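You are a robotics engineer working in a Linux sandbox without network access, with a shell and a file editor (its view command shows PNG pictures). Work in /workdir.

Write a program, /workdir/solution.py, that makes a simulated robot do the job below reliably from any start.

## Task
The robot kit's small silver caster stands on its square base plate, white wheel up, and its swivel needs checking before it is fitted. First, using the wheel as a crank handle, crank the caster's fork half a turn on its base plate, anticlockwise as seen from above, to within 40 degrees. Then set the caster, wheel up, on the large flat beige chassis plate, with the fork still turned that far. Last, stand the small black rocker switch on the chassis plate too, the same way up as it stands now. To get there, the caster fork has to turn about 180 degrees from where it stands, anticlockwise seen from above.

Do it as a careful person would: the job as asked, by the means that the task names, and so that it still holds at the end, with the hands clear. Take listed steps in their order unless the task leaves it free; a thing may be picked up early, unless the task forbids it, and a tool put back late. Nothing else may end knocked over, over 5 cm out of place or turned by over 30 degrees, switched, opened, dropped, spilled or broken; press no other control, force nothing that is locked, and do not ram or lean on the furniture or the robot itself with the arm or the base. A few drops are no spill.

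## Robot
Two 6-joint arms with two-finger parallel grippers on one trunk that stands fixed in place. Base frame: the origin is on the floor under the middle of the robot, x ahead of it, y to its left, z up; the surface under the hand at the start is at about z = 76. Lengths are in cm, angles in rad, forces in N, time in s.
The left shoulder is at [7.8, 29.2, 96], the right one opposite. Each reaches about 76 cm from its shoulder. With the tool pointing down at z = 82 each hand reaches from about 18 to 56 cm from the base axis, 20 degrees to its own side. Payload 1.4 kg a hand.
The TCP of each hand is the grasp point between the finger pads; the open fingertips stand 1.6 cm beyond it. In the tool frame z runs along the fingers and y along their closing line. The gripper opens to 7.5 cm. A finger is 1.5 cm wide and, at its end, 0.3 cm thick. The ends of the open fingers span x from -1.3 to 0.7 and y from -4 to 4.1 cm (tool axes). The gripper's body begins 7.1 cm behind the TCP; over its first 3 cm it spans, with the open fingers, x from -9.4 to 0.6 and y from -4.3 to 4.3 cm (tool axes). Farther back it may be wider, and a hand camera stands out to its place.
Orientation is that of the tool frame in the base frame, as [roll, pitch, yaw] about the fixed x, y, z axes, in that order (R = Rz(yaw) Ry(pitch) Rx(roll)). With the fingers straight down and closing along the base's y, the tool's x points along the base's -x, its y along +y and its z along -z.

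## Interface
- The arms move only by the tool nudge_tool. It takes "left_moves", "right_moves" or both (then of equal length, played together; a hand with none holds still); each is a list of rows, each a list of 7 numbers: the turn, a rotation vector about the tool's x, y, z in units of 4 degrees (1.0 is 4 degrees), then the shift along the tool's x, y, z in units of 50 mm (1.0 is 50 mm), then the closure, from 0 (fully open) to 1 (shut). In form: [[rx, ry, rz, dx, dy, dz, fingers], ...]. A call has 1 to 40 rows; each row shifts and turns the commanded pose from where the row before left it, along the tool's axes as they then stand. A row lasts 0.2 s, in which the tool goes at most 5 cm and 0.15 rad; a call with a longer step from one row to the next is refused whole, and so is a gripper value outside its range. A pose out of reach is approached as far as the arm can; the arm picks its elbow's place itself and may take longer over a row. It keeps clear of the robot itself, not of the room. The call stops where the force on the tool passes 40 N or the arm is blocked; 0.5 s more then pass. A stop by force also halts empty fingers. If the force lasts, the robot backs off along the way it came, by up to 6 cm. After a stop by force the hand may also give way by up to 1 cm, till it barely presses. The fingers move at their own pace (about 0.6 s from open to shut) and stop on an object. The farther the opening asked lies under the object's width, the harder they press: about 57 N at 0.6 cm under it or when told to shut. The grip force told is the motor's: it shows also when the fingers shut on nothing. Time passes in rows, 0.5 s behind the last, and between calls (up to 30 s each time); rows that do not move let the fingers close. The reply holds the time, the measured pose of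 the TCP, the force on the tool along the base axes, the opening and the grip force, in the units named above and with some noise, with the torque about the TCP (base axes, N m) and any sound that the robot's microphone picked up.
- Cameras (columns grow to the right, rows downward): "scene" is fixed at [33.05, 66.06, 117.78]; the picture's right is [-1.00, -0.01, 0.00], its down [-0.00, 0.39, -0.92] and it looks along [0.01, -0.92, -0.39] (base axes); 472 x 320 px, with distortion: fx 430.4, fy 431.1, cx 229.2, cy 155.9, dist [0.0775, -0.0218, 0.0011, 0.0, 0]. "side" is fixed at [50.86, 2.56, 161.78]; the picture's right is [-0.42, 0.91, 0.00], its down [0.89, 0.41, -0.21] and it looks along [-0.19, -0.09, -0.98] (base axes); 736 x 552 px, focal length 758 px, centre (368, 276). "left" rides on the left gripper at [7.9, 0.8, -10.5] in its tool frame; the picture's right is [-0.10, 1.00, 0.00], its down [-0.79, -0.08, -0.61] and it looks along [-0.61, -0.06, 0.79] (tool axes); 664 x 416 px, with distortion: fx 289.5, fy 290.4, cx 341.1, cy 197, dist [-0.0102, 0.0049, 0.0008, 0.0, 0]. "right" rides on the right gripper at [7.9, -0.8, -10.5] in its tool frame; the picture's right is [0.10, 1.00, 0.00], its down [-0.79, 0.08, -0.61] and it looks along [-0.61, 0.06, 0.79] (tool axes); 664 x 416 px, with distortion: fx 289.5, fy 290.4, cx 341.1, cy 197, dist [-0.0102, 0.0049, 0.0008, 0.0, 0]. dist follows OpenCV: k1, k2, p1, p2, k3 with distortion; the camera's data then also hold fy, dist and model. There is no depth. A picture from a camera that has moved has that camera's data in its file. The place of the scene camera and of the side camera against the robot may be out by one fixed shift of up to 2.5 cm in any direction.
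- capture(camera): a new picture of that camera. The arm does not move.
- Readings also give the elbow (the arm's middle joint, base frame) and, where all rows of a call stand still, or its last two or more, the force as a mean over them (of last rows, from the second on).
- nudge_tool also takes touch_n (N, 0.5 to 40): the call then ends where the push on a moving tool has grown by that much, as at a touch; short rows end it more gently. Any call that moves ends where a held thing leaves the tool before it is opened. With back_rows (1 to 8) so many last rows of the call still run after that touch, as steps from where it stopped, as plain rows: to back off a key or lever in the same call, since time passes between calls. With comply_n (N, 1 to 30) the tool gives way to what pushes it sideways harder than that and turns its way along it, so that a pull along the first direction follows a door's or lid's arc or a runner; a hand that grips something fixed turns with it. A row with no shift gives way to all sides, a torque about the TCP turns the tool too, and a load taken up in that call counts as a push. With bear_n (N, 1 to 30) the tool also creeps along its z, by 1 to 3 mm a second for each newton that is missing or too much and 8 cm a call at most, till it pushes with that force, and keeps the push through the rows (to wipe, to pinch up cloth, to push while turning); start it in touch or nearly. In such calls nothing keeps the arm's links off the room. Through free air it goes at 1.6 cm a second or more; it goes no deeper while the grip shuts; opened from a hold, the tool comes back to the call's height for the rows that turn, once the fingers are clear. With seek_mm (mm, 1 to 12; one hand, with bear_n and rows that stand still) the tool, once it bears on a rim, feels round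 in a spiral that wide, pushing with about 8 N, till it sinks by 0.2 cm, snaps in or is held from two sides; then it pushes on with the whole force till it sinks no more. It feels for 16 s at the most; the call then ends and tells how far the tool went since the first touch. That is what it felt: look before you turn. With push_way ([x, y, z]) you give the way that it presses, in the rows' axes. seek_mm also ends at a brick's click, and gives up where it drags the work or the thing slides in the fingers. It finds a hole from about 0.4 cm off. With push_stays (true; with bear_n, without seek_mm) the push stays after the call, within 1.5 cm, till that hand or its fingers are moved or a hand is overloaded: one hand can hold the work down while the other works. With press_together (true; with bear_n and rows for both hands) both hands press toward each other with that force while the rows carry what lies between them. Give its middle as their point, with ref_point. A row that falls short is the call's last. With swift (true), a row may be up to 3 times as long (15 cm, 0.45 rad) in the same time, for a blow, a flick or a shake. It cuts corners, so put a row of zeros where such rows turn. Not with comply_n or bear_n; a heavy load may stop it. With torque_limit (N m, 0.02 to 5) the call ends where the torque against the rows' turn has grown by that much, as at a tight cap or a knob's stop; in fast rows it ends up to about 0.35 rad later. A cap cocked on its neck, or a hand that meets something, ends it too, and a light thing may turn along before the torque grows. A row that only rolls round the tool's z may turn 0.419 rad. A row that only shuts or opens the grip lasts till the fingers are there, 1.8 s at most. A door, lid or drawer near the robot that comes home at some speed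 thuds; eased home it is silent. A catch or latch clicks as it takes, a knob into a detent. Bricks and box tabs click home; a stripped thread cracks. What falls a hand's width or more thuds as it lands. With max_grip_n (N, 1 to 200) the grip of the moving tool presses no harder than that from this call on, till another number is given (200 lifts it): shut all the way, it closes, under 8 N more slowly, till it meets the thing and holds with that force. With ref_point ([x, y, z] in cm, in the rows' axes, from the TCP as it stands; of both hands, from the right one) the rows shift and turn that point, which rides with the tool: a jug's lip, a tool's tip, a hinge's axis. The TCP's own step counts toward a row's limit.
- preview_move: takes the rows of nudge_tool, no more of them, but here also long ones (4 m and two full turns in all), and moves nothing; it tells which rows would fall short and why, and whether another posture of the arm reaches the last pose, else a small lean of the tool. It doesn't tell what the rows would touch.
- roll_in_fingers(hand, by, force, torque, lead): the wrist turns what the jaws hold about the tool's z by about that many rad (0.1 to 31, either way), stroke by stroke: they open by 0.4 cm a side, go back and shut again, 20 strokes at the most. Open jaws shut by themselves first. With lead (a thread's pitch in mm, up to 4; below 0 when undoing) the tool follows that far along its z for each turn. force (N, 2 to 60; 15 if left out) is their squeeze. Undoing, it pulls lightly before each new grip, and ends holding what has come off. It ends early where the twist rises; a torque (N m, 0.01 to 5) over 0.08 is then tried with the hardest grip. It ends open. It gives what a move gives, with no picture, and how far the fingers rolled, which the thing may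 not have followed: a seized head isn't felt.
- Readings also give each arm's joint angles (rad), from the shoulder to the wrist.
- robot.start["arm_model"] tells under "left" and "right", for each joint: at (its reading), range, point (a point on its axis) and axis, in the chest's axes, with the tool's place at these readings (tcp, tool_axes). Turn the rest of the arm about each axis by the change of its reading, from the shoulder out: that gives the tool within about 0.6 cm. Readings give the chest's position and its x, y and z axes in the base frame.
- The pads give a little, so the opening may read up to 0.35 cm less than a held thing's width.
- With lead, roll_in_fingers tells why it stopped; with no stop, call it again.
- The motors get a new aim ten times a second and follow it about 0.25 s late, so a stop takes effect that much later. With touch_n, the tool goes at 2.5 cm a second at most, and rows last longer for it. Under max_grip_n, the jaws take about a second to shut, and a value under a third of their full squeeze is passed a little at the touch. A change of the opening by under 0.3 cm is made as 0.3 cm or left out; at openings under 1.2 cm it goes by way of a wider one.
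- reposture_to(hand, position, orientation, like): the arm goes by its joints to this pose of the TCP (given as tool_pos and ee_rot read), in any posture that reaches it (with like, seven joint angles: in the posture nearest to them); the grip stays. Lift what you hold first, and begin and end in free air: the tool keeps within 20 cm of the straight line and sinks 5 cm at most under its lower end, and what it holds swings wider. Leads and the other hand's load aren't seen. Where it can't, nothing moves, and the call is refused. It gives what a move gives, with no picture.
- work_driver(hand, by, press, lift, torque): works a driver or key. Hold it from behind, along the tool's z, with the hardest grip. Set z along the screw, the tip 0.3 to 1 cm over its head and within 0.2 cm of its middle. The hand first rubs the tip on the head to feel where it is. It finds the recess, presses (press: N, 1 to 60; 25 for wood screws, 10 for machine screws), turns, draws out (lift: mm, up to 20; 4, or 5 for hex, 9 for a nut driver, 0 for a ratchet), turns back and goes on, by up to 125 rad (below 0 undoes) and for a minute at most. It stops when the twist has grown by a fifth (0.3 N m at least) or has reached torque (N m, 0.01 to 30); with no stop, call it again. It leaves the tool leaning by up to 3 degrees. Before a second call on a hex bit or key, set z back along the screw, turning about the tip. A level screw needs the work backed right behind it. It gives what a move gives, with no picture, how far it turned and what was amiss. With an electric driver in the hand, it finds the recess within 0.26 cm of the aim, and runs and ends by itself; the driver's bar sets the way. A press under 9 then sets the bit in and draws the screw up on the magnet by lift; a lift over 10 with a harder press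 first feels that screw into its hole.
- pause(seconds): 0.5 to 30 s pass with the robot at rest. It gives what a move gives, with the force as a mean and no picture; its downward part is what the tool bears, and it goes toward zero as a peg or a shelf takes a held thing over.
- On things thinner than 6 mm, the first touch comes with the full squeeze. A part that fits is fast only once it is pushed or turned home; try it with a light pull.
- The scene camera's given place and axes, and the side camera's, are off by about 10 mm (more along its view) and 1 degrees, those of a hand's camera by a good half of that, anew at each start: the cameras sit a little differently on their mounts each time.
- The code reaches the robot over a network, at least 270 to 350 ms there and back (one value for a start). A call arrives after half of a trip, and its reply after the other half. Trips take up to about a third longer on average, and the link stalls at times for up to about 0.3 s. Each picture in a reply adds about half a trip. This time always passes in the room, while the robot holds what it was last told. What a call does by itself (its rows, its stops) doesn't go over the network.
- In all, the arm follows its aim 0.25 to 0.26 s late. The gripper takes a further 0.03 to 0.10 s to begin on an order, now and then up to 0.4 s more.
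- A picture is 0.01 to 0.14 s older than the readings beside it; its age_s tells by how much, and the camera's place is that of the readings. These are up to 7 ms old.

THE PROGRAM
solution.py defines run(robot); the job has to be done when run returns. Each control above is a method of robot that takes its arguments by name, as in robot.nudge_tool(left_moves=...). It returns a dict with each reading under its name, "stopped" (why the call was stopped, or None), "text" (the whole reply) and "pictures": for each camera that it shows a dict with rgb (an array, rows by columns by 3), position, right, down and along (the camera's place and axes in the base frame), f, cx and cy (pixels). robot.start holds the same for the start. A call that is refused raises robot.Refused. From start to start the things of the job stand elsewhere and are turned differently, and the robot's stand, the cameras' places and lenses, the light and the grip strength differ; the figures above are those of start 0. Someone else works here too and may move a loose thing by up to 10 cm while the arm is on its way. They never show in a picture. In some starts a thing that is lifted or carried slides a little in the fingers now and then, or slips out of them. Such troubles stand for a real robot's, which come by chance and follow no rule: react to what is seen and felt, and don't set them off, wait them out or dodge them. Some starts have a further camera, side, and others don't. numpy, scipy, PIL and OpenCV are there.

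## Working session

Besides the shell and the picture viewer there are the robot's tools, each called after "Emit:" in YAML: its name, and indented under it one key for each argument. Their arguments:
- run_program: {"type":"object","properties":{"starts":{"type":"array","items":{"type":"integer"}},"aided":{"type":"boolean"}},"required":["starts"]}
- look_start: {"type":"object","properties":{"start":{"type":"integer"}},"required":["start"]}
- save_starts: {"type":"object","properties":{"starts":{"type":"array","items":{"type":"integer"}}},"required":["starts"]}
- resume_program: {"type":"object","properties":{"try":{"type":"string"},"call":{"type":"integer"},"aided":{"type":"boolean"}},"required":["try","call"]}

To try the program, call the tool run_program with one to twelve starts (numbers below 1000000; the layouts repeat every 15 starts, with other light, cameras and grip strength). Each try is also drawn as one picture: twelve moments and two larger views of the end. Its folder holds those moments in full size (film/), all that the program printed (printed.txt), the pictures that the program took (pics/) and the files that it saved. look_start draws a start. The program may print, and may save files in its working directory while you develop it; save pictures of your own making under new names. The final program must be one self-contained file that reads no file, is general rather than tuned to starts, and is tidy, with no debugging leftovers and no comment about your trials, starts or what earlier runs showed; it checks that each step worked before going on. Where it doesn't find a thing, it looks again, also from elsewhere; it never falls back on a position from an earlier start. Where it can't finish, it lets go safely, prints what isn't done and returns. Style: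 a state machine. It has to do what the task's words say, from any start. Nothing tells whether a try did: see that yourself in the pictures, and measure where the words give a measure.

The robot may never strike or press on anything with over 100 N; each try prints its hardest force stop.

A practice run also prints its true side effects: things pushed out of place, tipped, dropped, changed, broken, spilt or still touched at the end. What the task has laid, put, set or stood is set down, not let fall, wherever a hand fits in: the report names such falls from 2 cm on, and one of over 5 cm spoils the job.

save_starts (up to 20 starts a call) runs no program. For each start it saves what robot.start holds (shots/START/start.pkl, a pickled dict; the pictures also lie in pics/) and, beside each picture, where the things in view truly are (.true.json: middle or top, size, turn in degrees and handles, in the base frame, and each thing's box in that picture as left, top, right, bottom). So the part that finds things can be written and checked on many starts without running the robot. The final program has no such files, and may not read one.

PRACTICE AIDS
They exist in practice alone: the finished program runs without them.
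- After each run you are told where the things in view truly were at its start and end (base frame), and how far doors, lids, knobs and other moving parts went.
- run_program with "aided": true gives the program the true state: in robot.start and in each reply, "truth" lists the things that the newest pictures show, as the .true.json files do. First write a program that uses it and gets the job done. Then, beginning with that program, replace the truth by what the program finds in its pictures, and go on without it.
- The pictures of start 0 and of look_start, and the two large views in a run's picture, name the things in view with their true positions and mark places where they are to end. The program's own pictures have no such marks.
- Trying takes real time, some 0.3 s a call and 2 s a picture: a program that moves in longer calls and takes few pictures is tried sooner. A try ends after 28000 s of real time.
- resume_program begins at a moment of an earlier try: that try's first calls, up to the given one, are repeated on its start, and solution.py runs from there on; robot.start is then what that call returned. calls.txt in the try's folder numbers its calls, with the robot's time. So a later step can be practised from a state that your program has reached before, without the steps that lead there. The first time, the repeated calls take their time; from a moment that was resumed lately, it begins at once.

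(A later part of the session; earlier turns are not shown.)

```bash
cd /workdir; cat src/c_find.py
```

```text
# ---------------------------------------------------------------- finding things

MAP_STEP = 0.25
MAP_XY = np.stack(np.meshgrid(np.arange(24, 80, MAP_STEP), np.arange(-42, 42, MAP_STEP)), -1)
SEEN_LEVEL = BENCH_Z + 0.3   # where things seem to stand, as the arms hang a little lower than read
PLAIN, SURE, FAINT = 1.05, 0.92, 0.55   # scores of sightings

# pos is the middle of the thing's foot; margin is the lead of its score over that of any other pose.
Sighting = namedtuple("Sighting", "shape pos angles score margin", defaults=(0.0, 0.0))
PlatePose = namedtuple("PlatePose", "xy yaw")


def mirrored(half_outline):
    return np.array(half_outline + [(x, -y) for x, y in reversed(half_outline)], float)


class CasterShape:
    """The caster. Its angles are the wheel's bearing from the pivot and the base's yaw."""
    name = "caster"
    radius, height, detail = 2.7, 3.2, 15
    periods = np.array([2 * np.pi, np.pi])
    handle = np.array([1.5, 0, 2.0])   # the wheel's centre
    BASE = mirrored([(-1.68, 1.45), (-1.57, 1.72), (-1.3, 1.83), (-0.75, 1.8), (-0.25, 1.65),
                     (0.25, 1.65), (0.75, 1.8), (1.3, 1.83), (1.57, 1.72), (1.68, 1.45)])
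    HOLES = [prism(ring(0.2, 8) + corner, (0.1,)) for corner in product((-1.18, 1.18), (-1.38, 1.38))]
    SWIVEL = np.vstack([prism(ring(1.45), (0.2,)), prism(ring(1.15), (0.65,))])
    WHEEL = np.vstack([prism(ring(1.2), (-0.4, 0.4)),
                       prism(ring(1.1), (-0.78, 0.78))])[:, (0, 2, 1)] + handle
    CHEEK = np.array([(-0.7, 0.9, 0.7), (0.7, 0.9, 0.7), (1.8, 0.9, 1.85), (1.7, 0.9, 2.25), (1.3, 0.9, 2.3)])
    BASE_PARTS = [prism(BASE, (0.03,)), prism(BASE, (0.13,))]

    def parts(self, angles, to_camera):
        """Points, whether they are a convex solid's, and two shades to paint, from back to front."""
        fork, base = turn_z(angles[0]), turn_z(angles[1])
        near = np.array([1, np.copysign(1, to_camera @ fork[:, 1]), 1])
        return ([(outline @ base.T, False, (1, 0)) for outline in self.BASE_PARTS]
                + [(hole @ base.T, True, (0.15, 0)) for hole in self.HOLES]
                + [(self.SWIVEL, True, (0.9, 0)),
                   (self.CHEEK * near * (1, -1, 1) @ fork.T, True, (0.8, 0)),
                   (self.WHEEL @ fork.T, True, (1, 1)),
                   (self.CHEEK * near @ fork.T, True, (0.4, 0))])


class SwitchShape:
    """The rocker switch, turned about its axis and then tipped towards its bearing, its one angle.
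    Unturned, its long side lies along the bearing."""
    name = "switch"
    radius, height, detail = 1.1, 1.6, 28
    # From the foot up: the terminals, the body, the flange and the rocker, with their shades.
    BLOCKS = [(box((-0.33, -0.3), (-0.22, 0.22), (0.0, 0.47)), 0.7, 0.7),
              (box((0.3, 0.33), (-0.22, 0.22), (0.0, 0.47)), 0.7, 0.7),
              (box((-0.64, 0.64), (-0.405, 0.405), (0.47, 1.27)), 0.8, 0.0),
              (box((-0.745, 0.745), (-0.51, 0.51), (1.27, 1.39)), 1.0, 0.4),
              (box((-0.57, 0.57), (-0.33, 0.33), (1.39, 1.6)), 1.0, 0.4)]

    def __init__(self, turn, tilt):
        self.turn, self.tilt, self.axes = turn, tilt, Rotation.from_euler("zy", (turn, tilt)).as_matrix()
        self.periods = np.array([2 * np.pi if tilt else np.pi])
        lowest = min((block @ self.axes[2]).min() for block, *_ in self.BLOCKS)
        self.foot = np.array([-0.95 * np.sin(tilt), 0, -lowest])
        self.handle = self.place(np.array([0, 0, 1.33]))   # the flange's centre

    def place(self, points):
        return points @ self.axes.T + self.foot

    def parts(self, angles, to_camera):
        turn = turn_z(angles[0])
        order = 1 if to_camera @ turn @ self.axes[:, 2] > 0 else -1
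        return [(self.place(block) @ turn.T, True, shades) for block, *shades in self.BLOCKS[::order]]


CASTER = CasterShape()
SWITCH, SWITCH_ON_END, SWITCH_ON_SIDE = SwitchShape(0, 0), SwitchShape(0, 1.41), SwitchShape(np.pi / 2, 1.44)


def squared_gradient(image):
    """Edges as complex numbers whose angle is twice the edge's, so that their sign doesn't matter."""
    gradient = cv2.Sobel(image, cv2.CV_32F, 1, 0) + 1j * cv2.Sobel(image, cv2.CV_32F, 0, 1)
    return np.sum(gradient ** 2, -1)


def correlate(image, kernel):
    return cv2.filter2D(np.ascontiguousarray(image), -1, np.ascontiguousarray(kernel), borderType=cv2.BORDER_CONSTANT)


class Patch:
    """The piece of a view round one spot, to which a thing's painted shape is compared: by its
    edges, which are exact, and as a blob of foreign colour, which is seen from farther off."""
    OVERSAMPLE = 3

    def __init__(self, view, shape, pos, fineness, slack):
        self.view, self.shape, self.lift = view, shape, np.array([0, 0, shape.height / 2])
        self.middle = pos + self.lift
        self.depth = max((self.middle - view.origin) @ view.camera_axes[:, 2], 5.0)
        self.zoom = min(fineness * shape.detail * self.depth / view.focal[0], 2.0)
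        self.per_cm, self.blur = self.zoom * view.focal[0] / self.depth, max(self.zoom, 1)
        self.size = 2 * int((1.35 * shape.radius + 0.3 + slack) * self.per_cm + 2)
        self.corner = view.project(self.middle) - self.size / 2 / self.zoom
        warp = np.column_stack([np.eye(2) / self.zoom, self.corner])
        flags = cv2.INTER_LINEAR | cv2.WARP_INVERSE_MAP
        tones = cv2.warpAffine(cv2.GaussianBlur(view.tones, (0, 0), 0.55 / min(self.zoom, 1)), warp,
                               (self.size,) * 2, flags=flags, borderMode=cv2.BORDER_REPLICATE)
        clear = cv2.warpAffine(view.clear, warp, (self.size,) * 2, flags=flags)
        edges = squared_gradient(tones[..., :2].copy())
        self.edges = clear * edges / (cv2.GaussianBlur(np.abs(edges), (0, 0), 2 * self.blur) + (0.25 / self.blur) ** 2)
        self.foreign = clear * tones[..., 2]

    def templates(self, pos, angles):
        """The edges and the blob that the thing makes at this pose."""
        parts = self.shape.parts(angles, self.view.origin - pos)
        pixels = (self.view.project(pos + np.vstack([part[0] for part in parts])) - self.corner) * self.zoom
        pixels = np.round(((pixels + 0.5) * self.OVERSAMPLE - 0.5) * 16).astype(np.int32)
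        canvas = np.zeros((self.size * self.OVERSAMPLE,) * 2 + (2,), np.uint8)
        for points, convex, shades in parts:
            outline, pixels = pixels[:len(points)], pixels[len(points):]
            cv2.fillPoly(canvas, [cv2.convexHull(outline) if convex else outline],
                         [255.0 * shade for shade in shades], shift=4)
        small = cv2.resize(canvas, (self.size,) * 2, interpolation=cv2.INTER_AREA).astype(np.float32) / 255
        painted = cv2.GaussianBlur(small, (0, 0), 0.8 * self.blur)
        edges, body = squared_gradient(painted), painted[..., 0].copy()
        blob = body - cv2.GaussianBlur(body, (0, 0), 0.25 * self.shape.radius * self.per_cm)
        return edges / (np.abs(edges).sum() + 1), blob / (np.vdot(blob, body) + 1)

    def score(self, pos, angles):
        """How sure it is that the thing is there: about 1.2 if so, and under 0.9 for other things."""
        edges, blob = self.templates(pos, angles)
        agreement = np.tanh(1.5 * (np.exp(-1j * np.angle(edges)) * self.edges).real)
        inside, outside = (np.average(self.foreign, weights=np.maximum(side * blob, 1e-9)) for side in (1, -1))
        return np.vdot(np.abs(edges), agreement) + 0.5 * inside - outside

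    def slide(self, angles):
        """The best place in the patch for the thing at these angles."""
        edges, blob = self.templates(self.middle - self.lift, angles)
        scores = (correlate(self.edges.real, edges.real) + correlate(self.edges.imag, edges.imag)
                  + correlate(self.foreign, blob))
        _, score, _, pixel = cv2.minMaxLoc(scores)
        ray = self.view.rays(self.corner + np.array(pixel) / self.zoom)
        return Sighting(self.shape, self.view.origin + self.depth * ray - self.lift, np.array(angles), score)

    def polish(self, start, blob_weight):
        """The best pose near a given one; its depth is held loosely to the level of the bench."""
        right, down, _ = self.view.camera_axes.T
        count = 3 + len(start.angles)
        steps = np.eye(count) * 1.5 / self.shape.radius / self.per_cm
        steps[:3, :3] = np.array([right, down, 0.5 * (self.middle - self.view.origin) / self.shape.radius]) / self.per_cm

        def pose(x):
            return np.split(np.append(start.pos, start.angles) + x @ steps, [3])

        def cost(x):
            pos, angles = pose(x)
            edges, blob = self.templates(pos, angles)
            match = np.vdot(edges, self.edges).real + blob_weight * np.vdot(blob, self.foreign)
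            return 0.02 * (pos[2] - SEEN_LEVEL) ** 2 - match

        x = np.zeros(count)
        for _ in range(2):
            options = dict(initial_simplex=x + 1.5 * np.eye(count + 1, count, -1), xatol=0.15, fatol=0.003, maxfev=120)
            x = minimize(cost, x, method="Nelder-Mead", options=options).x
        return Sighting(self.shape, *pose(x), self.score(*pose(x)))


def alike(one, other):
    return one.shape is other.shape and np.abs(wrap(one.angles - other.angles, one.shape.periods)).max() < 0.6


def fit_shape(views, shape, spot):
    """The two poses near a spot in which a shape best explains the views, as the first view has them."""
    def score(fits):
        return np.mean([fit.score for fit in fits])

    patches = [Patch(view, shape, np.append(spot[:2], SEEN_LEVEL), 0.5, slack=1.6) for view in views]
    trials = product(*(np.arange(0, period - 0.1, np.pi / 6) for period in shape.periods))
    candidates = []
    for fits in sorted(([patch.slide(angles) for patch in patches] for angles in trials), key=score, reverse=True):
        if not any(alike(fits[0], other[0]) for other in candidates):
            candidates.append(fits)
    for count, fineness, blob_weight in ((2 * len(shape.periods), 0.5, 1.0), (2, 1.0, 0.0)):
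        candidates = [[Patch(view, shape, fit.pos, fineness, slack=0.3).polish(fit, blob_weight)
                       for view, fit in zip(views, fits)] for fits in candidates[:count]]
        candidates.sort(key=score, reverse=True)
    return [fits[0]._replace(score=score(fits)) for fits in candidates]


def fit_thing(views, shapes, spot):
    """The best sighting near a spot of a thing that has one of these shapes."""
    fits = [fit for shape in shapes for fit in fit_shape(views, shape, spot)]
    best = max(fits, key=lambda fit: fit.score)
    return best._replace(margin=best.score - max((fit.score for fit in fits if not alike(fit, best)), default=0))


def top_view(views, z):
    """The views' colours laid out from above at level z, and how well each place is seen (0 to 1)."""
    points = np.insert(MAP_XY, 2, z, axis=-1)
    total, weight = 0.0, 0.0
    for view in views:
        colours, in_sight = view.sample(view.colours, points)
        steepness = (view.origin[2] - z) / np.linalg.norm(points - view.origin, axis=-1)
        trust = in_sight * ramp(steepness, 0.15, 0.7) ** 2
        total, weight = total + colours * trust[..., None], weight + trust
    return (total / (weight[..., None] + 1e-6)).astype(np.float32), np.minimum(4 * weight, 1).astype(np.float32)


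def blob_map(views, shape):
    """How much each place of the map looks like a lone thing of the shape's size."""
    spread = np.ones((2 * int(0.8 / MAP_STEP) + 1,) * 2) if len(views) > 1 else np.ones((1, 1))
    total, weight = 0.0, 0.3
    for view in views:
        colours, seen = top_view([view], BENCH_Z + shape.height / 2)
        inner, outer = (cv2.GaussianBlur(colours[..., FOREIGN] * (seen > 0), (0, 0), size / MAP_STEP)
                        for size in (0.45 * shape.radius, shape.radius + 0.8))
        seen = cv2.erode(np.sqrt(seen), spread)
        total, weight = total + cv2.dilate(inner - 1.5 * outer, spread) * seen, weight + seen
    return cv2.GaussianBlur(total / weight, (0, 0), 0.4 / MAP_STEP)


def sight(view, shape, pos):
    """The share of the room round a thing that a view shows."""
    points = pos + prism(np.vstack([ring(shape.radius + 0.5), ring(shape.radius / 2)]), (0, shape.height))
    return view.sample(view.clear, points[None])[1].mean()


def find_thing(views, shapes, allowed, tries):
    """Fit a thing's shapes to the likeliest blobs in the allowed part of the map; the best sighting or None."""
    size = shapes[0]
    blobs = blob_map(views, size) * allowed
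    sightings = []
    while len(sightings) < tries and blobs.max() > 0.02 and all(s.score < PLAIN for s in sightings):
        spot = np.append(MAP_XY[np.unravel_index(blobs.argmax(), blobs.shape)], BENCH_Z)
        blobs[np.linalg.norm(MAP_XY - spot[:2], axis=-1) < size.radius + 1.0] = 0
        best_views = sorted(views, key=lambda v: np.linalg.norm(v.origin - spot) / (0.01 + sight(v, size, spot) ** 4))
        sightings.append(fit_thing(best_views[:2], shapes, spot))
    FIND_LOG.append(sightings)
    return max(sightings, key=lambda sighting: sighting.score, default=None)
FIND_LOG = []


PLATE_OUTLINE = mirrored([(-10.3, 0.0), (-10.0, 2.8), (-9.3, 5.0), (-8.3, 6.6), (-6.9, 7.3), (-6.9, 4.85),
                          (9.3, 4.85), (9.9, 3.4), (10.3, 0.0)])
PLATE_HOLES = [ring(0.95) + (-7.35, 0)] + [
    box((u - du, u + du), (side * v - dv, side * v + dv), (0,))[(0, 1, 3, 2), :2]
    for u, v, du, dv in ((0.27, 0, 0.7, 0.5), (-2.5, 2.15, 1.0, 0.33), (-2.5, 2.15, 0.35, 0.68),
                         (4.15, 1.83, 0.18, 0.62), (-9.1, 0, 0.13, 3.1))
    for side in (-1, 1)]


def plate_template(yaw):
    """A map of the plate about its middle: 1 on it, -1 in its holes and in a band round it."""
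    half = int(14 / MAP_STEP)
    template = np.zeros((2 * half + 1,) * 2, np.uint8)
    for outline, shade in [(PLATE_OUTLINE, 1)] + [(hole, 0) for hole in PLATE_HOLES]:
        pixels = (outline @ turn_z(yaw)[:2, :2].T / MAP_STEP + half) * 16
        cv2.fillPoly(template, [pixels.round().astype(np.int32)], shade, shift=4)
    band = cv2.distanceTransform(1 - template, cv2.DIST_L2, 3) < 2.0 / MAP_STEP
    return 2 * template.astype(np.float32) - band


def find_plate(views, expected=None):
    """The plate's pose, or None. If it is known to be near somewhere, that settles close calls."""
    colours, seen = top_view(views, PLATE_Z)
    evidence = (colours[..., BEIGE] - colours[..., WOOD]) * seen

    def best_at(yaw):
        template = plate_template(yaw)
        score = cv2.filter2D(evidence, -1, template, borderType=cv2.BORDER_CONSTANT) / np.abs(template).sum()
        if expected is not None:
            moved = np.linalg.norm(MAP_XY - expected.xy, axis=-1) + 5 * abs(wrap(yaw - expected.yaw))
            score = score - 0.02 * ramp(moved, 0.5, 4.0)
        cell = np.unravel_index(score.argmax(), score.shape)
        return score[cell], yaw, cell

    _, yaw, _ = max(best_at(yaw) for yaw in np.radians(np.arange(0, 360, 5)))
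    score, yaw, cell = max(best_at(yaw + turn) for turn in np.radians(np.arange(-4, 5)))
    area = np.abs(plate_template(yaw))
    in_sight = cv2.filter2D(seen, -1, area / area.sum(), borderType=cv2.BORDER_CONSTANT)[cell]
    PLATE_LOG.append((score, in_sight))
    return PlatePose(MAP_XY[cell], yaw) if in_sight > 0.25 and score > 0.55 * in_sight else None
PLATE_LOG = []
```

```bash
cd /workdir; cat src/d_arm.py; cat dev/wrap.py
```

```text
# ---------------------------------------------------------------- arms

class Setback(Exception):
    """A step did not work out. With lost, the bench has to be surveyed before going on."""

    def __init__(self, reason, lost=False):
        super().__init__(reason)
        self.lost = lost


class Pose(namedtuple("Pose", "pos yaw lean")):
    """A hand pose with a level closing line. At yaw 0 the fingers close along y and lean towards +x.
    The fields may be arrays that broadcast together."""

    @property
    def axes(self):
        yaw, lean = np.broadcast_arrays(self.yaw, self.lean)
        cy, sy, cl, sl = np.cos(yaw), np.sin(yaw), np.cos(lean), np.sin(lean)
        return np.moveaxis(np.array([[-cl * cy, -sy, sl * cy], [-cl * sy, cy, sl * sy], [-sl, 0 * cl, -cl]]),
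                           (0, 1), (-2, -1))

    def raised(self, rise):
        """Drawn back along the fingers until it is that much higher."""
        return self._replace(pos=self.pos - self.axes[..., 2] * rise / np.cos(self.lean))

    def lifted(self, rise):
        return self._replace(pos=self.pos + (0, 0, rise))

    def towards(self, other, share):
        return Pose(*(a + share * (b - a) for a, b in zip(self, other)))

    def turned(self, angle, pivot):
        return Pose(pivot + turn_z(angle) @ (self.pos - pivot), self.yaw + angle, self.lean)


class Arm:
    """One arm with its gripper and camera. The joints are soft, so the pose asked of the robot
    (the aim) leads the wanted pose by whatever the readings show to be needed."""
    MAX_STRETCH, MAX_ROLL = 49.7, 1.85
    TRAVEL_Z = 88.0

    def __init__(self, robot, side):
        self.robot, self.side, self.reading = robot, side, robot.start
        self.sign = 1 if side == "left" else -1
        self.base = np.array([6.0, 30.0 * self.sign, 96.0])
        self.skew, self.mount = np.eye(3), None
        self.closure, self.loaded = max(1 - self.gap / FULL_GAP, 0.0), False
        self._aim_at_reading()

    @property
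    def pos(self):
        return np.array(self.reading[self.side + "_tool_pos"], float)

    @property
    def axes(self):
        return self.skew @ Rotation.from_euler("xyz", self.reading[self.side + "_ee_rot"]).as_matrix()

    @property
    def gap(self):
        return self.reading[self.side + "_finger_gap"]

    @property
    def upward_force(self):
        return self.reading.get(self.side + "_mean force", self.reading[self.side + "_wrist_force"])[2]

    def posture(self, pose):
        """For a pose: the distance from shoulder to wrist, the wrist's roll, and the way outward."""
        x, y, z = np.moveaxis(self.skew.T @ pose.axes, -1, 0)
        wrist = pose.pos - 4.4 * x - 16.6 * z - self.base
        out = wrist * (1, 1, 0) / np.linalg.norm(wrist[..., :2], axis=-1, keepdims=True)
        across = np.cross((0, 0, 1), out)
        link = z - across * np.sum(across * z, -1, keepdims=True)
        stretch = np.linalg.norm(wrist - 7.4 * link / np.linalg.norm(link, axis=-1, keepdims=True) - 2 * out, axis=-1)
        return stretch, np.abs(np.arctan2(np.sum(across * x, -1), np.sum(across * y, -1))), out

    def strain(self, pose, slack=0.0):
        """How hard a pose is for the arm: 0 when easy, infinite when out of reach."""
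        stretch, roll, _ = self.posture(pose)
        cost = ramp(stretch, 43, self.MAX_STRETCH) ** 2 + 0.5 * ramp(roll, 1.4, self.MAX_ROLL)
        return np.where((stretch < self.MAX_STRETCH + slack) & (roll < self.MAX_ROLL + 0.2 * slack), cost, np.inf)

    def drawn_in(self, pose, slack=0.0):
        """The pose, brought nearer if the arm would be too straight there: it then loses its way."""
        stretch, _, out = self.posture(pose)
        return pose._replace(pos=pose.pos - 1.1 * out * max(stretch - self.MAX_STRETCH - slack, 0))

    # -- pictures

    def capture(self):
        """A picture with the readings that belong to it."""
        picture = self.robot.capture(camera=self.side)["pictures"][self.side]
        return picture, self.pos, self.skew.T @ self.axes, self.gap

    def view(self, shot=None):
        picture, tcp, read_axes, gap = shot or self.capture()
        return View(picture, tcp, self.skew @ read_axes, gap, self.mount or given_mount(picture, tcp, read_axes))

    def calibrate(self, shots):
        """Learn the camera's true place on the hand and the hand's true tilt from a survey."""
        shift = mount_shift([self.view(shot) for shot in shots])
        if shift is None:
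            raise Setback(f"the {self.side} fingertips are not clear in the pictures", lost=True)
        place, camera_axes = given_mount(*shots[0][:3])
        self.mount = (place + shift, camera_axes)
        skew = hand_skew([self.view(shot) for shot in shots])
        if skew is not None:
            self.skew = skew

    # -- moves

    def _aim_at_reading(self):
        axes = self.axes
        yaw = np.arctan2(-axes[0, 1], axes[1, 1])
        self.pose = Pose(self.pos, yaw, np.arctan2(axes[:2, 2] @ heading(yaw), -axes[2, 2]))
        self.aim_pos, self.aim_axes, self.lead = self.pos, self.skew.T @ axes, np.zeros(3)

    def follow(self, poses, speed=3.0, rest=0, **options):
        """Pass through the poses at so many cm a row, then stand still for some rows."""
        rows = []
        for self.pose in poses:
            shift = self.drawn_in(self.pose._replace(pos=self.pose.pos + self.lead), 1.1).pos - self.aim_pos
            turn = Rotation.from_matrix(self.aim_axes.T @ self.skew.T @ self.pose.axes).as_rotvec()
            count = int(max(np.linalg.norm(shift) / speed, np.linalg.norm(turn) / 0.11)) + 1
            for _ in range(count):
                rows.append([*np.degrees(turn / count) / 4, *self.aim_axes.T @ shift / count / 5, self.closure])
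                self.aim_axes = self.aim_axes @ Rotation.from_rotvec(turn / count).as_matrix()
            self.aim_pos = self.aim_pos + shift
        rows = np.array(rows + [[0] * 6 + [self.closure]] * rest, float).tolist()
        for first in range(0, len(rows), 40):
            self._play(rows[first:first + 40], options)

    def _play(self, rows, options):
        try:
            self.reading = self.robot.nudge_tool(**{self.side + "_moves": rows}, **options)
            trouble = self.reading["stopped"]
            if not trouble and "out of reach" in self.reading["text"]:
                trouble = "is at the end of its reach"
                self._restart()
        except self.robot.Refused as refusal:
            trouble = f"refused a move: {refusal}"
        if self.loaded and self.gap < 0.5:
            self.loaded, trouble = False, "has lost what it held"
        if trouble:
            self._aim_at_reading()
            raise Setback(f"the {self.side} arm {trouble}")

    def _restart(self):
        """After a move that fell short the robot's aim is unknown, so give it a new one outright."""
        self._aim_at_reading()
        pose = self.drawn_in(self.pose, -1.0)
        orientation = Rotation.from_matrix(self.skew.T @ pose.axes).as_euler("xyz")
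        self.reading = self.robot.reposture_to(hand=self.side, position=pose.pos.tolist(), orientation=orientation.tolist())

    def path_to(self, pose, stride):
        turn = np.hypot(pose.yaw - self.pose.yaw, pose.lean - self.pose.lean)
        count = int((np.linalg.norm(pose.pos - self.pose.pos) + 6 * turn) / stride) + 1
        return [self.pose.towards(pose, step / count) for step in range(1, count + 1)]

    def travel(self, pose):
        """Go to a pose by way of free air, without minding the last centimetre."""
        self.lead = np.zeros(3)
        up, over = (p.raised(max(self.TRAVEL_Z - p.pos[2], 0)) for p in (self.pose, pose))
        way = [self.drawn_in(up.towards(over, share), -1.0) for share in np.linspace(0, 1, 9)]
        self.follow(way + [pose])

    def _correct(self, correction):
        self.lead = np.clip(self.lead + correction, -3.0, 3.0)

    def steer(self, pose, tolerance, stride=1.5):
        """Go to a pose in short legs, making up for the arm's lag after each."""
        for leg in self.path_to(pose, stride):
            self._correct(0.7 * (self.pose.pos - self.pos))
            self.follow([leg], speed=1.0)
        for _ in range(12):
            error = pose.pos - self.pos
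            distance = np.linalg.norm(error)
            if distance < tolerance:
                return
            self._correct(error * max(0.8, 0.25 / distance))
            self.follow([pose], speed=1.0)
        if np.linalg.norm(pose.pos - self.pos) > tolerance + 0.4:
            raise Setback(f"the {self.side} hand does not get to its place")

    def open(self, gap):
        self.closure, self.loaded = 1 - gap / FULL_GAP, False
        self.follow([], rest=1)

    def grip(self):
        self.closure = 1.0
        self.follow([], rest=1, max_grip_n=20)
        self.loaded = True
        self.follow([], rest=2)

    def lower(self, expected_z):
        """Sink until the hand or its load rests: it stops, and the force grows beyond the friction
        felt while it sank freely. Then take back most of the push, but stay in touch."""
        heights, friction, lag = [self.pos[2]], self.upward_force + 4, 0.5
        while heights[-1] > expected_z - 2.0 and len(heights) < 30:
            near = heights[-1] < expected_z + 1.5
            step = 0.35 if near else 0.6
            if not near:
                self._correct(0.5 * (self.pose.pos - self.pos) * (1, 1, 0))
            self.follow([self.pose.lifted(-step)], speed=0.4, rest=3)
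            heights.append(self.pos[2])
            if len(heights) > 2 and heights[-3] - heights[-1] > 1.5 * step:
                friction, lag = self.upward_force, self.pos[2] - self.aim_pos[2]
            elif len(heights) > 3 and heights[-4] - heights[-1] < 0.45 and self.upward_force > friction + 2.3:
                push = max(self.pos[2] - self.aim_pos[2] - lag, 0)
                self.stay(lead=self.aim_pos + (0, 0, 0.65 * push) - self.pos)
                return
        raise Setback(f"the {self.side} hand feels nothing under it")

    def press(self):
        """Bear lightly on what the hand holds."""
        before = self.upward_force
        for depth in (1.2, 0.4, 0.4, 0.4, 0.4):
            self.follow([self.pose.lifted(-depth)], speed=0.4, rest=3)
            if self.upward_force > max(before, 0) + 4.5:
                break

    def stay(self, lead=(0, 0, 0)):
        """Want the hand where it is, and push no farther than by the lead."""
        self.pose, self.lead = self.pose._replace(pos=self.pos), np.array(lead, float)
        self.follow([self.pose], speed=0.5)

    def park(self):
        parked = Pose(np.array([32.0, 40.0 * self.sign, 96.0]), 0.0, 0.0)
        if np.linalg.norm(self.pos - parked.pos) > 4:
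            self.travel(parked)



# ---- dev wrapper
import pickle, sys, time, builtins, traceback
np.set_printoptions(precision=2, suppress=True, linewidth=200)
_real_run = run
class _Proxy:
    def __init__(s, robot): s.r = robot; s.start = robot.start; s.Refused = robot.Refused; s.T = {}; s.n = 0; s.note(robot.start); s.calls = open('moves.txt', 'w')
    def note(s, r):
        for t in r.get('truth', []): s.T[t['name']] = t
    def capture(s, camera):
        r = s.r.capture(camera=camera); s.note(r); s.n += 1; return r
    def reposture_to(s, **k):
        r = s.r.reposture_to(**k); s.n += 1; print(s.n, 'reposture', k, file=s.calls); return r
    def nudge_tool(s, **k):
        r = s.r.nudge_tool(**k); s.note(r); s.n += 1; side = 'left' if 'left_moves' in k else 'right'; a = [a for a in _JOB[0].arms if a.side == side][0]
        f = sys._getframe(3); who = f.f_code.co_name + '<' + f.f_back.f_code.co_name
        e = np.degrees(Rotation.from_matrix(Rotation.from_euler('xyz', r[side + '_ee_rot']).as_matrix() @ a.aim_axes.T).as_rotvec())
        print(s.n, '%.0f' % r['time'], side[0], who, 'pos', np.array(r[side + '_tool_pos']), 'err', np.array(r[side + '_tool_pos']) - a.pose.pos, 'lead', a.lead, 'rot', e.round(1), 'F', np.array(r.get(side + '_mean force', r[side + '_wrist_force'])), 'gap', r[side + '_finger_gap'], s.brief(), r['stopped'] or '', r.get('sound', '') or '', file=s.calls, flush=True)
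        return r
    def brief(s):
        o = ''
        for n in ('caster', 'rocker switch'):
            if n in s.T: t = s.T[n]; o += ' %s%s y%.0f t%.0f' % (n[0], t['centre'], t['yaw'], t.get('tilt', 0))
        if 'caster fork' in s.T: o += ' f%.0f' % s.T['caster fork']['now']
        return o
_JOB = []; _LOG = []
def run(robot):
    px = _Proxy(robot); out = open('log.txt', 'w'); real_print = builtins.print; shown = []
    def log(*a): real_print('[%d]' % px.n, *a, file=out, flush=True)
    def pr(*a, **k):
        if 'file' in k: return real_print(*a, **k)
        log(*a); t = ' '.join(map(str, a)).strip(); shown.append(t[:75] + ';' if 'setback' in t or 'while' in t else t if 'one:' in t else t.replace('the fork has turned ', '').replace(' degrees', ''))
    globals()['print'] = pr
    look0, grasp0, survey0, fp0, cap0, lower0, plain0 = Job.look, Job.grasp, Job.survey, find_plate, Arm.capture, Arm.lower, Job.is_plain
    NAMES = {CASTER: 'caster', SWITCH: 'switch', SWITCH_ON_END: 'switchE', SWITCH_ON_SIDE: 'switchS'}
    def cap(self):
        s = cap0(self); _LOG.append(dict(n=px.n, cam=self.side, shot=s, who=sys._getframe(2).f_code.co_name, truth={k: px.T[k] for k in ('caster', 'caster fork', 'caster wheel', 'chassis plate', 'rocker switch', 'rocker') if k in px.T})); return s
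    def show(j, name):
        t = j.things.get(name)
        return '' if t is None else '%s %s %s sc %.2f mg %.2f' % (NAMES[t.shape], t.pos, np.degrees(t.angles).round(0), t.score, t.margin)
    def look(self, views, shapes):
        try: return look0(self, views, shapes)
        finally: log('   look', len(_LOG) - 1, self.arm.side[0], 'z%.1f' % self.arm.pos[2], show(self, shapes[0].name), '| true', px.brief())
    def plain(self, s, views):
        r = plain0(self, s, views); log('   plain', r, 'swivel %.0f' % np.degrees(self.swivel.turned))
        if not r: shown.append('?')
        return r
    def grasp(self, arm, grip):
        log('   grasp', arm.side, NAMES[grip.shape], 'turn %.0f askew %.0f lean %.0f width' % tuple(np.degrees([grip.turn, grip.askew, grip.lean])), grip.width); shown.append('(%s%.0f%s)' % (arm.side[0], np.degrees(grip.lean), NAMES[grip.shape][6:]))
        grasp0(self, arm, grip); log('   gripped', arm.pos, arm.gap, '| true', px.brief())
    def survey(self):
        try: survey0(self)
        finally: log('   survey', show(self, 'caster'), show(self, 'switch'), self.plate and (self.plate.xy, round(np.degrees(self.plate.yaw))), [[round(float(s.score), 2) for s in x] for x in FIND_LOG[-2:]], 'skew', *[np.degrees(Rotation.from_matrix(a.skew).as_rotvec()).round(1) for a in self.arms])
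    def fp(views, expected=None):
        p = fp0(views, expected); t = px.T.get('chassis plate'); log('   plate', len(_LOG) - 1, p and (p.xy, round(np.degrees(p.yaw))), np.array(PLATE_LOG[-1]), '| true', t and (t['centre'][:2], t['yaw'])); return p
    drops = [_DROPS]
    def lower(self, z):
        j = _JOB[0]
        if drops[0] and self.loaded and j.hold.grip.shape is SWITCH:
            drops[0] -= 1; shown.append('DROP'); self.open(3.0); raise Setback('dropped on purpose')
        lower0(self, z); log('   lowered', self.pos, 'expected %.2f' % z, '| true', px.brief())
    Arm.capture, Job.look, Job.grasp, Job.survey, Arm.lower, Job.is_plain = cap, look, grasp, survey, lower, plain; globals()['find_plate'] = fp
    t0 = time.process_time()
    try:
        job = Job(px); _JOB.append(job); job.run()
    finally:
        real_print(' '.join(shown).replace('INSPECT ', '').replace('CARRY_', '').replace('setback', 'SB')[:900], 'cpu %.0f' % (time.process_time() - t0))
        pickle.dump(dict(log=_LOG, cal={a.side: (a.skew, a.mount) for a in _JOB[0].arms}), open('log.pkl', 'wb'))
```

```bash
cd /workdir; cat src/e_job.py | head -330
```

```text
# ---------------------------------------------------------------- planning

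class Grip(namedtuple("Grip", "shape turn width depth cost askew lean raises", defaults=(0.0, 0.0, 0.0, False))):
    """A way to hold a thing by its handle: the hand's yaw against the thing's bearing, the width
    between the pads, and how far beyond the TCP the handle lies. Fingers that come in askew swing
    the thing into line; a grip that raises turns a toppled thing upright on its way."""

    def pose(self, pos, bearing):
        reach, _, height = self.shape.handle
        spot = pos + np.stack([reach * np.cos(bearing), reach * np.sin(bearing), height + 0 * bearing], -1)
        return Pose(spot, wrap(bearing + self.turn + self.askew), self.lean).raised(self.depth * np.cos(self.lean))

    def thing_in(self, pose):
        """Where the thing is when the hand holds it so at this pose."""
        bearing = pose.yaw - self.turn - self.askew
        pos = pose.pos - self.pose(np.zeros(3), bearing).pos
        return Sighting(self.shape, np.append(pos[:2], SEEN_LEVEL), np.full(len(self.shape.periods), bearing))

    @property
    def final(self):
        """The grip as it is when the thing is set down."""
        if self.raises:
            return Grip(SWITCH, self.shape.turn, self.width, self.depth, lean=self.lean + self.shape.tilt)
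        return self._replace(askew=0.0)


def leaning(grips, max_lean):
    """The grips at each lean up to so many degrees; the more they lean, the more they cost."""
    return [grip._replace(lean=np.radians(lean), cost=grip.cost + 4 * (lean / max_lean) ** 2)
            for grip in grips for lean in range(0, max_lean + 1, 5)]


def grounded(grip):
    """The grip so deep that the fingertips touch the ground."""
    return grip._replace(depth=1.6 - (grip.shape.handle[2] - 0.6 * abs(np.sin(grip.lean))) / np.cos(grip.lean))


ALONG, ACROSS = (0, np.pi), (-np.pi / 2, np.pi / 2)
TOPPLED_WIDTHS = {SWITCH_ON_END: 1.05, SWITCH_ON_SIDE: 1.5}
# The crank grip pinches the wheel's tread. The wheel spins freely, so the caster is carried by the fork's cheeks.
TREAD_GRIPS = leaning([Grip(CASTER, turn, 2.4, 1.2) for turn in ACROSS], 20)
CARRY_GRIPS = {
    CASTER: leaning([Grip(CASTER, turn, 1.9, 0.8, 8 * abs(askew), askew)
                     for turn in ALONG for askew in (0, -0.25, 0.25, -0.5, 0.5)], 50),
    SWITCH: leaning([Grip(SWITCH, turn, 1.05, 0.85) for turn in ALONG]
                    + [Grip(SWITCH, turn, 1.5, 0.85, 0.7) for turn in ACROSS], 40),
    **{shape: [grounded(grip) for grip in leaning([Grip(shape, turn, width, 0) for turn in ALONG], 40)]
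       for shape, width in TOPPLED_WIDTHS.items()}}
RAISING_GRIPS = {shape: [grounded(Grip(shape, 0, width, 0, lean=-0.64, raises=True))]
                 for shape, width in TOPPLED_WIDTHS.items()}

# Places on the plate's centre line, with their costs; the switch's are clear of the holes.
PLATE_SPOTS = {CASTER: {-4.3: 0.1, -2.0: 0.0, 3.0: 2.5, 5.5: 2.7}, SWITCH: {5.8: 0.0, 2.6: 0.1, -5.2: 1.5}}
TURNS = np.radians(np.arange(-180, 180, 15))
HOVER, POISE = 4.8, 2.4          # heights over a grip from which the hand looks
CLEARANCE = 2.0                  # under a carried thing
APART = 6.5                      # room that the hand needs between the caster and the switch
RELAY_COST = 2.5
MAX_STROKE, TURN_TOLERANCE = np.radians(65), np.radians(12)
HAND_CORNERS = np.vstack([box((9.7,), (-2, 2), (-9.1,)), box((-9.4, -5), (-4.3, 0, 4.3), (-7.1,)),
                          box((-2.5, 1), (-3, 3), (-2.5,)), box((0,), (-2.2, 2.2), (1.6,))])

Stroke = namedtuple("Stroke", "cost arm grip angle")
Carry = namedtuple("Carry", "cost arm grip spot turn clearance index")


def distance_to_line(point, start, ends):
    """From a point to the straight ways from one start to some ends, seen from above."""
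    ways, offset = (ends - start)[..., :2], (point - start)[:2]
    share = np.clip(ways @ offset / (np.sum(ways ** 2, -1) + 1e-9), 0, 1)
    return np.linalg.norm(ways * share[..., None] - offset, axis=-1)


class Planner:
    """Chooses arms, grips and places for one thing, minding the other one and the grips that have
    failed. A cost is 0 for what is easy and infinite for what can't be done."""

    def __init__(self, arms, thing, other, failures):
        self.arms, self.thing, self.other, self.failures = arms, thing, other, failures

    def strain(self, arm, pose, slack=0.0):
        """The cost of coming down to a pose."""
        corners = pose.pos[..., None, :] + HAND_CORNERS @ np.swapaxes(pose.axes, -1, -2) - self.other.pos
        bumps = ((np.linalg.norm(corners[..., :2], axis=-1) < self.other.shape.radius + 1.0)
                 & (corners[..., 2] < self.other.shape.height + 1.0))
        return np.maximum(arm.strain(pose, slack), 0.5 * arm.strain(pose.raised(HOVER), slack + 0.5)) + 4 * bumps.any(-1)

    def options(self, grips):
        return [(arm, grip, grip.cost + 0.6 * self.failures[arm, grip.shape, grip.turn])
                for arm, grip in product(self.arms, grips)]

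    def viewpoint(self, tried_yaws):
        """The arm and the pose for a steep, near look at the thing from a side not yet tried."""
        def cost(choice):
            arm, pose = choice
            ray = pose.pos + pose.axes @ arm.mount[0] - middle
            distance = np.linalg.norm(ray)
            return (arm.strain(pose, -0.3) + 0.1 * distance + 6 * ramp(ray[2] / distance, 0.9, 0.4) ** 2
                    + 0.02 * np.linalg.norm(arm.pos - pose.pos) + 0.1 * abs(pose.yaw - arm.pose.yaw)
                    + sum(2 * ramp(abs(pose.yaw - yaw), 1.0, 0.0) for yaw in tried_yaws))

        middle = np.append(self.thing.pos[:2], SEEN_LEVEL + 1)
        poses = [Pose(middle, yaw, lean).raised(distance * np.cos(lean))
                 for yaw in TURNS[4:-3] for lean in np.radians(np.arange(0, 55, 5)) for distance in (8, 12, 16, 20)]
        return min(product(self.arms, poses), key=cost)

    def stroke(self, remaining):
        """The best next stroke of the crank; it is cut short where the arm's range ends."""
        shares = np.linspace(0, 1, 9)
        angles = shares * remaining / np.ceil(abs(remaining) / MAX_STROKE)
        strokes = []
        for arm, grip, cost in self.options(TREAD_GRIPS):
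            poses = grip.pose(self.thing.pos, self.thing.angles[0] + angles)
            cost += 0.01 * np.linalg.norm(arm.pos - self.thing.pos) + 0.05 * abs(poses.yaw[0] - arm.pose.yaw)
            costs = cost + np.maximum.accumulate(self.strain(arm, poses)) + 8 * (1 - shares)
            strokes += [Stroke(costs[k], arm, grip, angles[k]) for k in range(2, len(shares))]
        return min(strokes, key=lambda stroke: stroke.cost)

    def pick_costs(self, grips, spots, goals=None, goal_costs=None):
        """For the thing at each spot and turned by each of TURNS, the cost of taking it by one of
        the grips and, if there are goals, of setting it down on one of them."""
        best = np.full((len(spots), len(TURNS)), np.inf)
        for arm, grip, cost in self.options(grips):
            if goals is not None:
                cost += np.min(self.strain(arm, grip.final.pose(goals[:, None], TURNS)) + goal_costs[:, None])
            if np.isfinite(cost):
                picks = grip.pose(spots[:, None], self.thing.angles[0] + TURNS)
                best = np.minimum(best, cost + self.strain(arm, picks, -0.7))
        return best

    def carry(self, grips, spots, spot_costs):
        """The cheapest way to take the thing to one of the spots. spot_costs has a row for each
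        spot, and one column or one for each of TURNS."""
        thing, best = self.thing, Carry(np.inf, *[None] * 6)
        passing = distance_to_line(self.other.pos, thing.pos, spots) < APART - 1.5
        spot_costs = spot_costs + (passing + 0.02 * np.linalg.norm(spots - thing.pos, axis=-1))[:, None]
        for arm, grip, cost in self.options(grips):
            pick = grip.pose(thing.pos, thing.angles[0])
            cost += self.strain(arm, pick)
            if cost + spot_costs.min(initial=np.inf) >= best.cost:
                continue
            turns = wrap(TURNS + grip.final.turn - grip.turn - grip.askew)
            drops = grip.final.pose(spots[:, None], thing.angles[0] + TURNS)._replace(yaw=pick.yaw + turns)
            costs = cost + spot_costs + 0.2 * np.abs(turns) + self.strain(arm, drops)
            for share in (0.25, 0.5, 0.75):
                costs += 0.1 * arm.strain(pick.towards(drops, share).lifted(CLEARANCE), 0.5)
            index, turn = np.unravel_index(costs.argmin(), costs.shape)
            if costs[index, turn] < best.cost:
                clearance = max(CLEARANCE, passing[index] * (self.other.shape.height + 1.3))
                best = Carry(costs[index, turn], arm, grip, spots[index], turns[turn], clearance, index)
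        return best


# ---------------------------------------------------------------- the job

class Swivel:
    """Counts how far the fork has turned on its base. The base looks the same after half a turn,
    so each sighting is read as the turn that lies nearest to the one expected."""

    def __init__(self, first):
        self.first, self.zero = first, None
        self.turned, self.expected, self.doubtful = 0.0, 0.0, None

    def update(self, sighting):
        """Whether the sighting is believed; one that is far from the expected needs a second."""
        angle = sighting.angles[0] - sighting.angles[1]
        if self.zero is None:
            moved = np.linalg.norm(sighting.pos - self.first.pos) > 3.5
            drift = wrap(angle - self.first.angles[0] + self.first.angles[1], np.pi / 2)
            self.zero = angle - moved * drift
        turned = self.expected + wrap(angle - self.zero - self.expected, np.pi)
        confirmed = self.doubtful is not None and abs(turned - self.doubtful) < 0.35
        if abs(turned - self.expected) < 0.9 or confirmed:
            self.turned, self.expected, self.doubtful = turned, turned, None
        else:
            self.doubtful = turned
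        return self.doubtful is None

    @property
    def remaining(self):
        return np.pi - self.turned


class State(Enum):
    SURVEY = auto()
    INSPECT = auto()
    CRANK = auto()
    MAKE_ROOM = auto()
    CARRY_CASTER = auto()
    RAISE_SWITCH = auto()
    CARRY_SWITCH = auto()
    CHECK = auto()
    DONE = auto()
    FAILED = auto()


Hold = namedtuple("Hold", "arm grip home")   # home is the pose from which the thing was lifted, if it was
SHAPES = {"caster": [CASTER], "switch": [SWITCH, SWITCH_ON_END, SWITCH_ON_SIDE]}


class Job:
    MAX_STEPS, MAX_SETBACKS = 90, 20
    SURVEY_POINTS = ((33, 20), (43, 16), (42, 2), (33, 0))
    SURVEY_OFFSETS = ((0, 0, 0), (-3, -6, 1), (1, 7, -1), (-6, 2, -2))

    def __init__(self, robot):
        self.arms = [Arm(robot, side) for side in ("left", "right")]
        self.arm, self.hold = None, None
        self.things, self.plate, self.room, self.swivel = {}, None, None, None
        self.unsure, self.failures = [], Counter()
        self.surveys, self.handled, self.cranked, self.checked = 0, set(), False, False

    def run(self):
        steps = {State.SURVEY: self.survey,
                 State.INSPECT: self.inspect,
                 State.CRANK: self.crank,
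                 State.MAKE_ROOM: self.make_room,
                 State.CARRY_CASTER: lambda: self.carry_to_plate("caster"),
                 State.RAISE_SWITCH: self.raise_switch,
                 State.CARRY_SWITCH: lambda: self.carry_to_plate("switch"),
                 State.CHECK: self.check}
        state, setbacks = State.SURVEY, 0
        for _ in range(self.MAX_STEPS):
            print(state.name)
            try:
                steps[state]()
                state = self.next_state()
            except Setback as setback:
                print(f"  setback: {setback}")
                setbacks += 1
                self.get_clear()
                state = State.SURVEY if setback.lost or state is State.SURVEY else self.next_state()
            if setbacks > self.MAX_SETBACKS:
                state = State.FAILED
            if state in (State.DONE, State.FAILED):
                break
        self.finish(state)

    def next_state(self):
        if self.unsure:
            return State.INSPECT
        if not self.fork_turned():
            crowded = np.linalg.norm(self.things["caster"].pos - self.things["switch"].pos) < APART - 0.5
            in_reach = np.isfinite(self.planner("caster").stroke(self.swivel.remaining).cost)
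            return State.CRANK if in_reach and not crowded else State.MAKE_ROOM
        if not self.on_plate("caster"):
            return State.CARRY_CASTER
        if self.things["switch"].shape is not SWITCH:
            return State.RAISE_SWITCH
        if not self.on_plate("switch"):
            return State.CARRY_SWITCH
        return State.DONE if self.checked else State.CHECK

    def fork_turned(self):
        """Once cranked to the half turn, the fork may be off by some more without a new stroke."""
        self.cranked = abs(self.swivel.remaining) < (2.2 if self.cranked else 1) * TURN_TOLERANCE
        return self.cranked

    def plate_margin(self, pos):
        """How far inside the plate's outline a place is; negative outside."""
        local = (pos[:2] - self.plate.xy) @ turn_z(self.plate.yaw)[:2, :2]
        return cv2.pointPolygonTest(PLATE_OUTLINE.astype(np.float32), tuple(local), True)

    def on_plate(self, name):
        return self.plate_margin(self.things[name].pos) > self.things[name].shape.radius - 0.2

    def plate_spot(self, along):
        return np.append(self.plate.xy + along * heading(self.plate.yaw), SEEN_LEVEL + PLATE_Z - BENCH_Z)

    def planner(self, name):
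        other, = (thing for key, thing in self.things.items() if key != name)
        return Planner(self.arms, self.things[name], other, self.failures)

    def use(self, arm):
        """Take the other arm out of the way."""
        self.arm = arm
        for other in self.arms:
            if other is not arm:
                other.park()

    # -- looking

    def survey(self):
        """Picture the bench with both hands, from other places each time, and find everything."""
        offset = np.array(self.SURVEY_OFFSETS[self.surveys % len(self.SURVEY_OFFSETS)])
        self.surveys += 1
        views = []
        for arm in self.arms:
            self.use(arm)
            arm.open(4.5 if arm.mount is None else 0.5)
            shots = []
            for point in self.SURVEY_POINTS:
                arm.travel(Pose((np.append(point, 93.0) + offset) * (1, arm.sign, 1), 0.0, 0.2))
                shots.append(arm.capture())
            if arm.mount is None:
                arm.calibrate(shots)
            views += map(arm.view, shots)
        self.plate = find_plate(views)
        if self.plate is None:
            raise Setback("the chassis plate is not in sight", lost=True)
        allowed = np.min([np.linalg.norm(MAP_XY - arm.base[:2], axis=-1) for arm in self.arms], axis=0) < 69
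        for name, shapes in SHAPES.items():
            sighting = find_thing(views, shapes if name in self.handled else shapes[:1], allowed, tries=14)
            if sighting is None or sighting.score < SURE:
                raise Setback(f"the {name} is not in sight", lost=True)
            self.things[name] = sighting
            allowed &= np.linalg.norm(MAP_XY - sighting.pos[:2], axis=-1) > sighting.shape.radius
        self.swivel = self.swivel or Swivel(self.things["caster"])
        self.unsure = sorted(self.handled | {"caster"})
        self.map_room(views)

    def map_room(self, views):
        """Map how far each place is from the bench's edge and from all but the two loose parts."""
        colours, seen = top_view(views, BENCH_Z)
        bare = (cv2.GaussianBlur(colours[..., WOOD], (0, 0), 0.5 / MAP_STEP) > 0.55) & (seen > 0.2)
        for shape, pos, *_ in self.things.values():
            smear = shape.height / 2
            bare |= np.linalg.norm(MAP_XY - pos[:2] - (smear, 0), axis=-1) < shape.radius + smear + 0.5
        self.room = MAP_STEP * cv2.distanceTransform(np.pad(bare, 1).astype(np.uint8), cv2.DIST_L2, 5)[1:-1, 1:-1]

    def look(self, views, shapes):
        """Find a thing again from nearby; gives how far it is from where it was."""
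        name = shapes[0].name
        before = self.things[name]
        sighting = fit_thing(views, shapes, before.pos)
        if sighting.score < SURE:
            around = np.linalg.norm(MAP_XY - before.pos[:2], axis=-1) < 13
            found = find_thing(views[:1], shapes, around, tries=4) or sighting
            sighting = max(sighting, found, key=lambda candidate: candidate.score)
```

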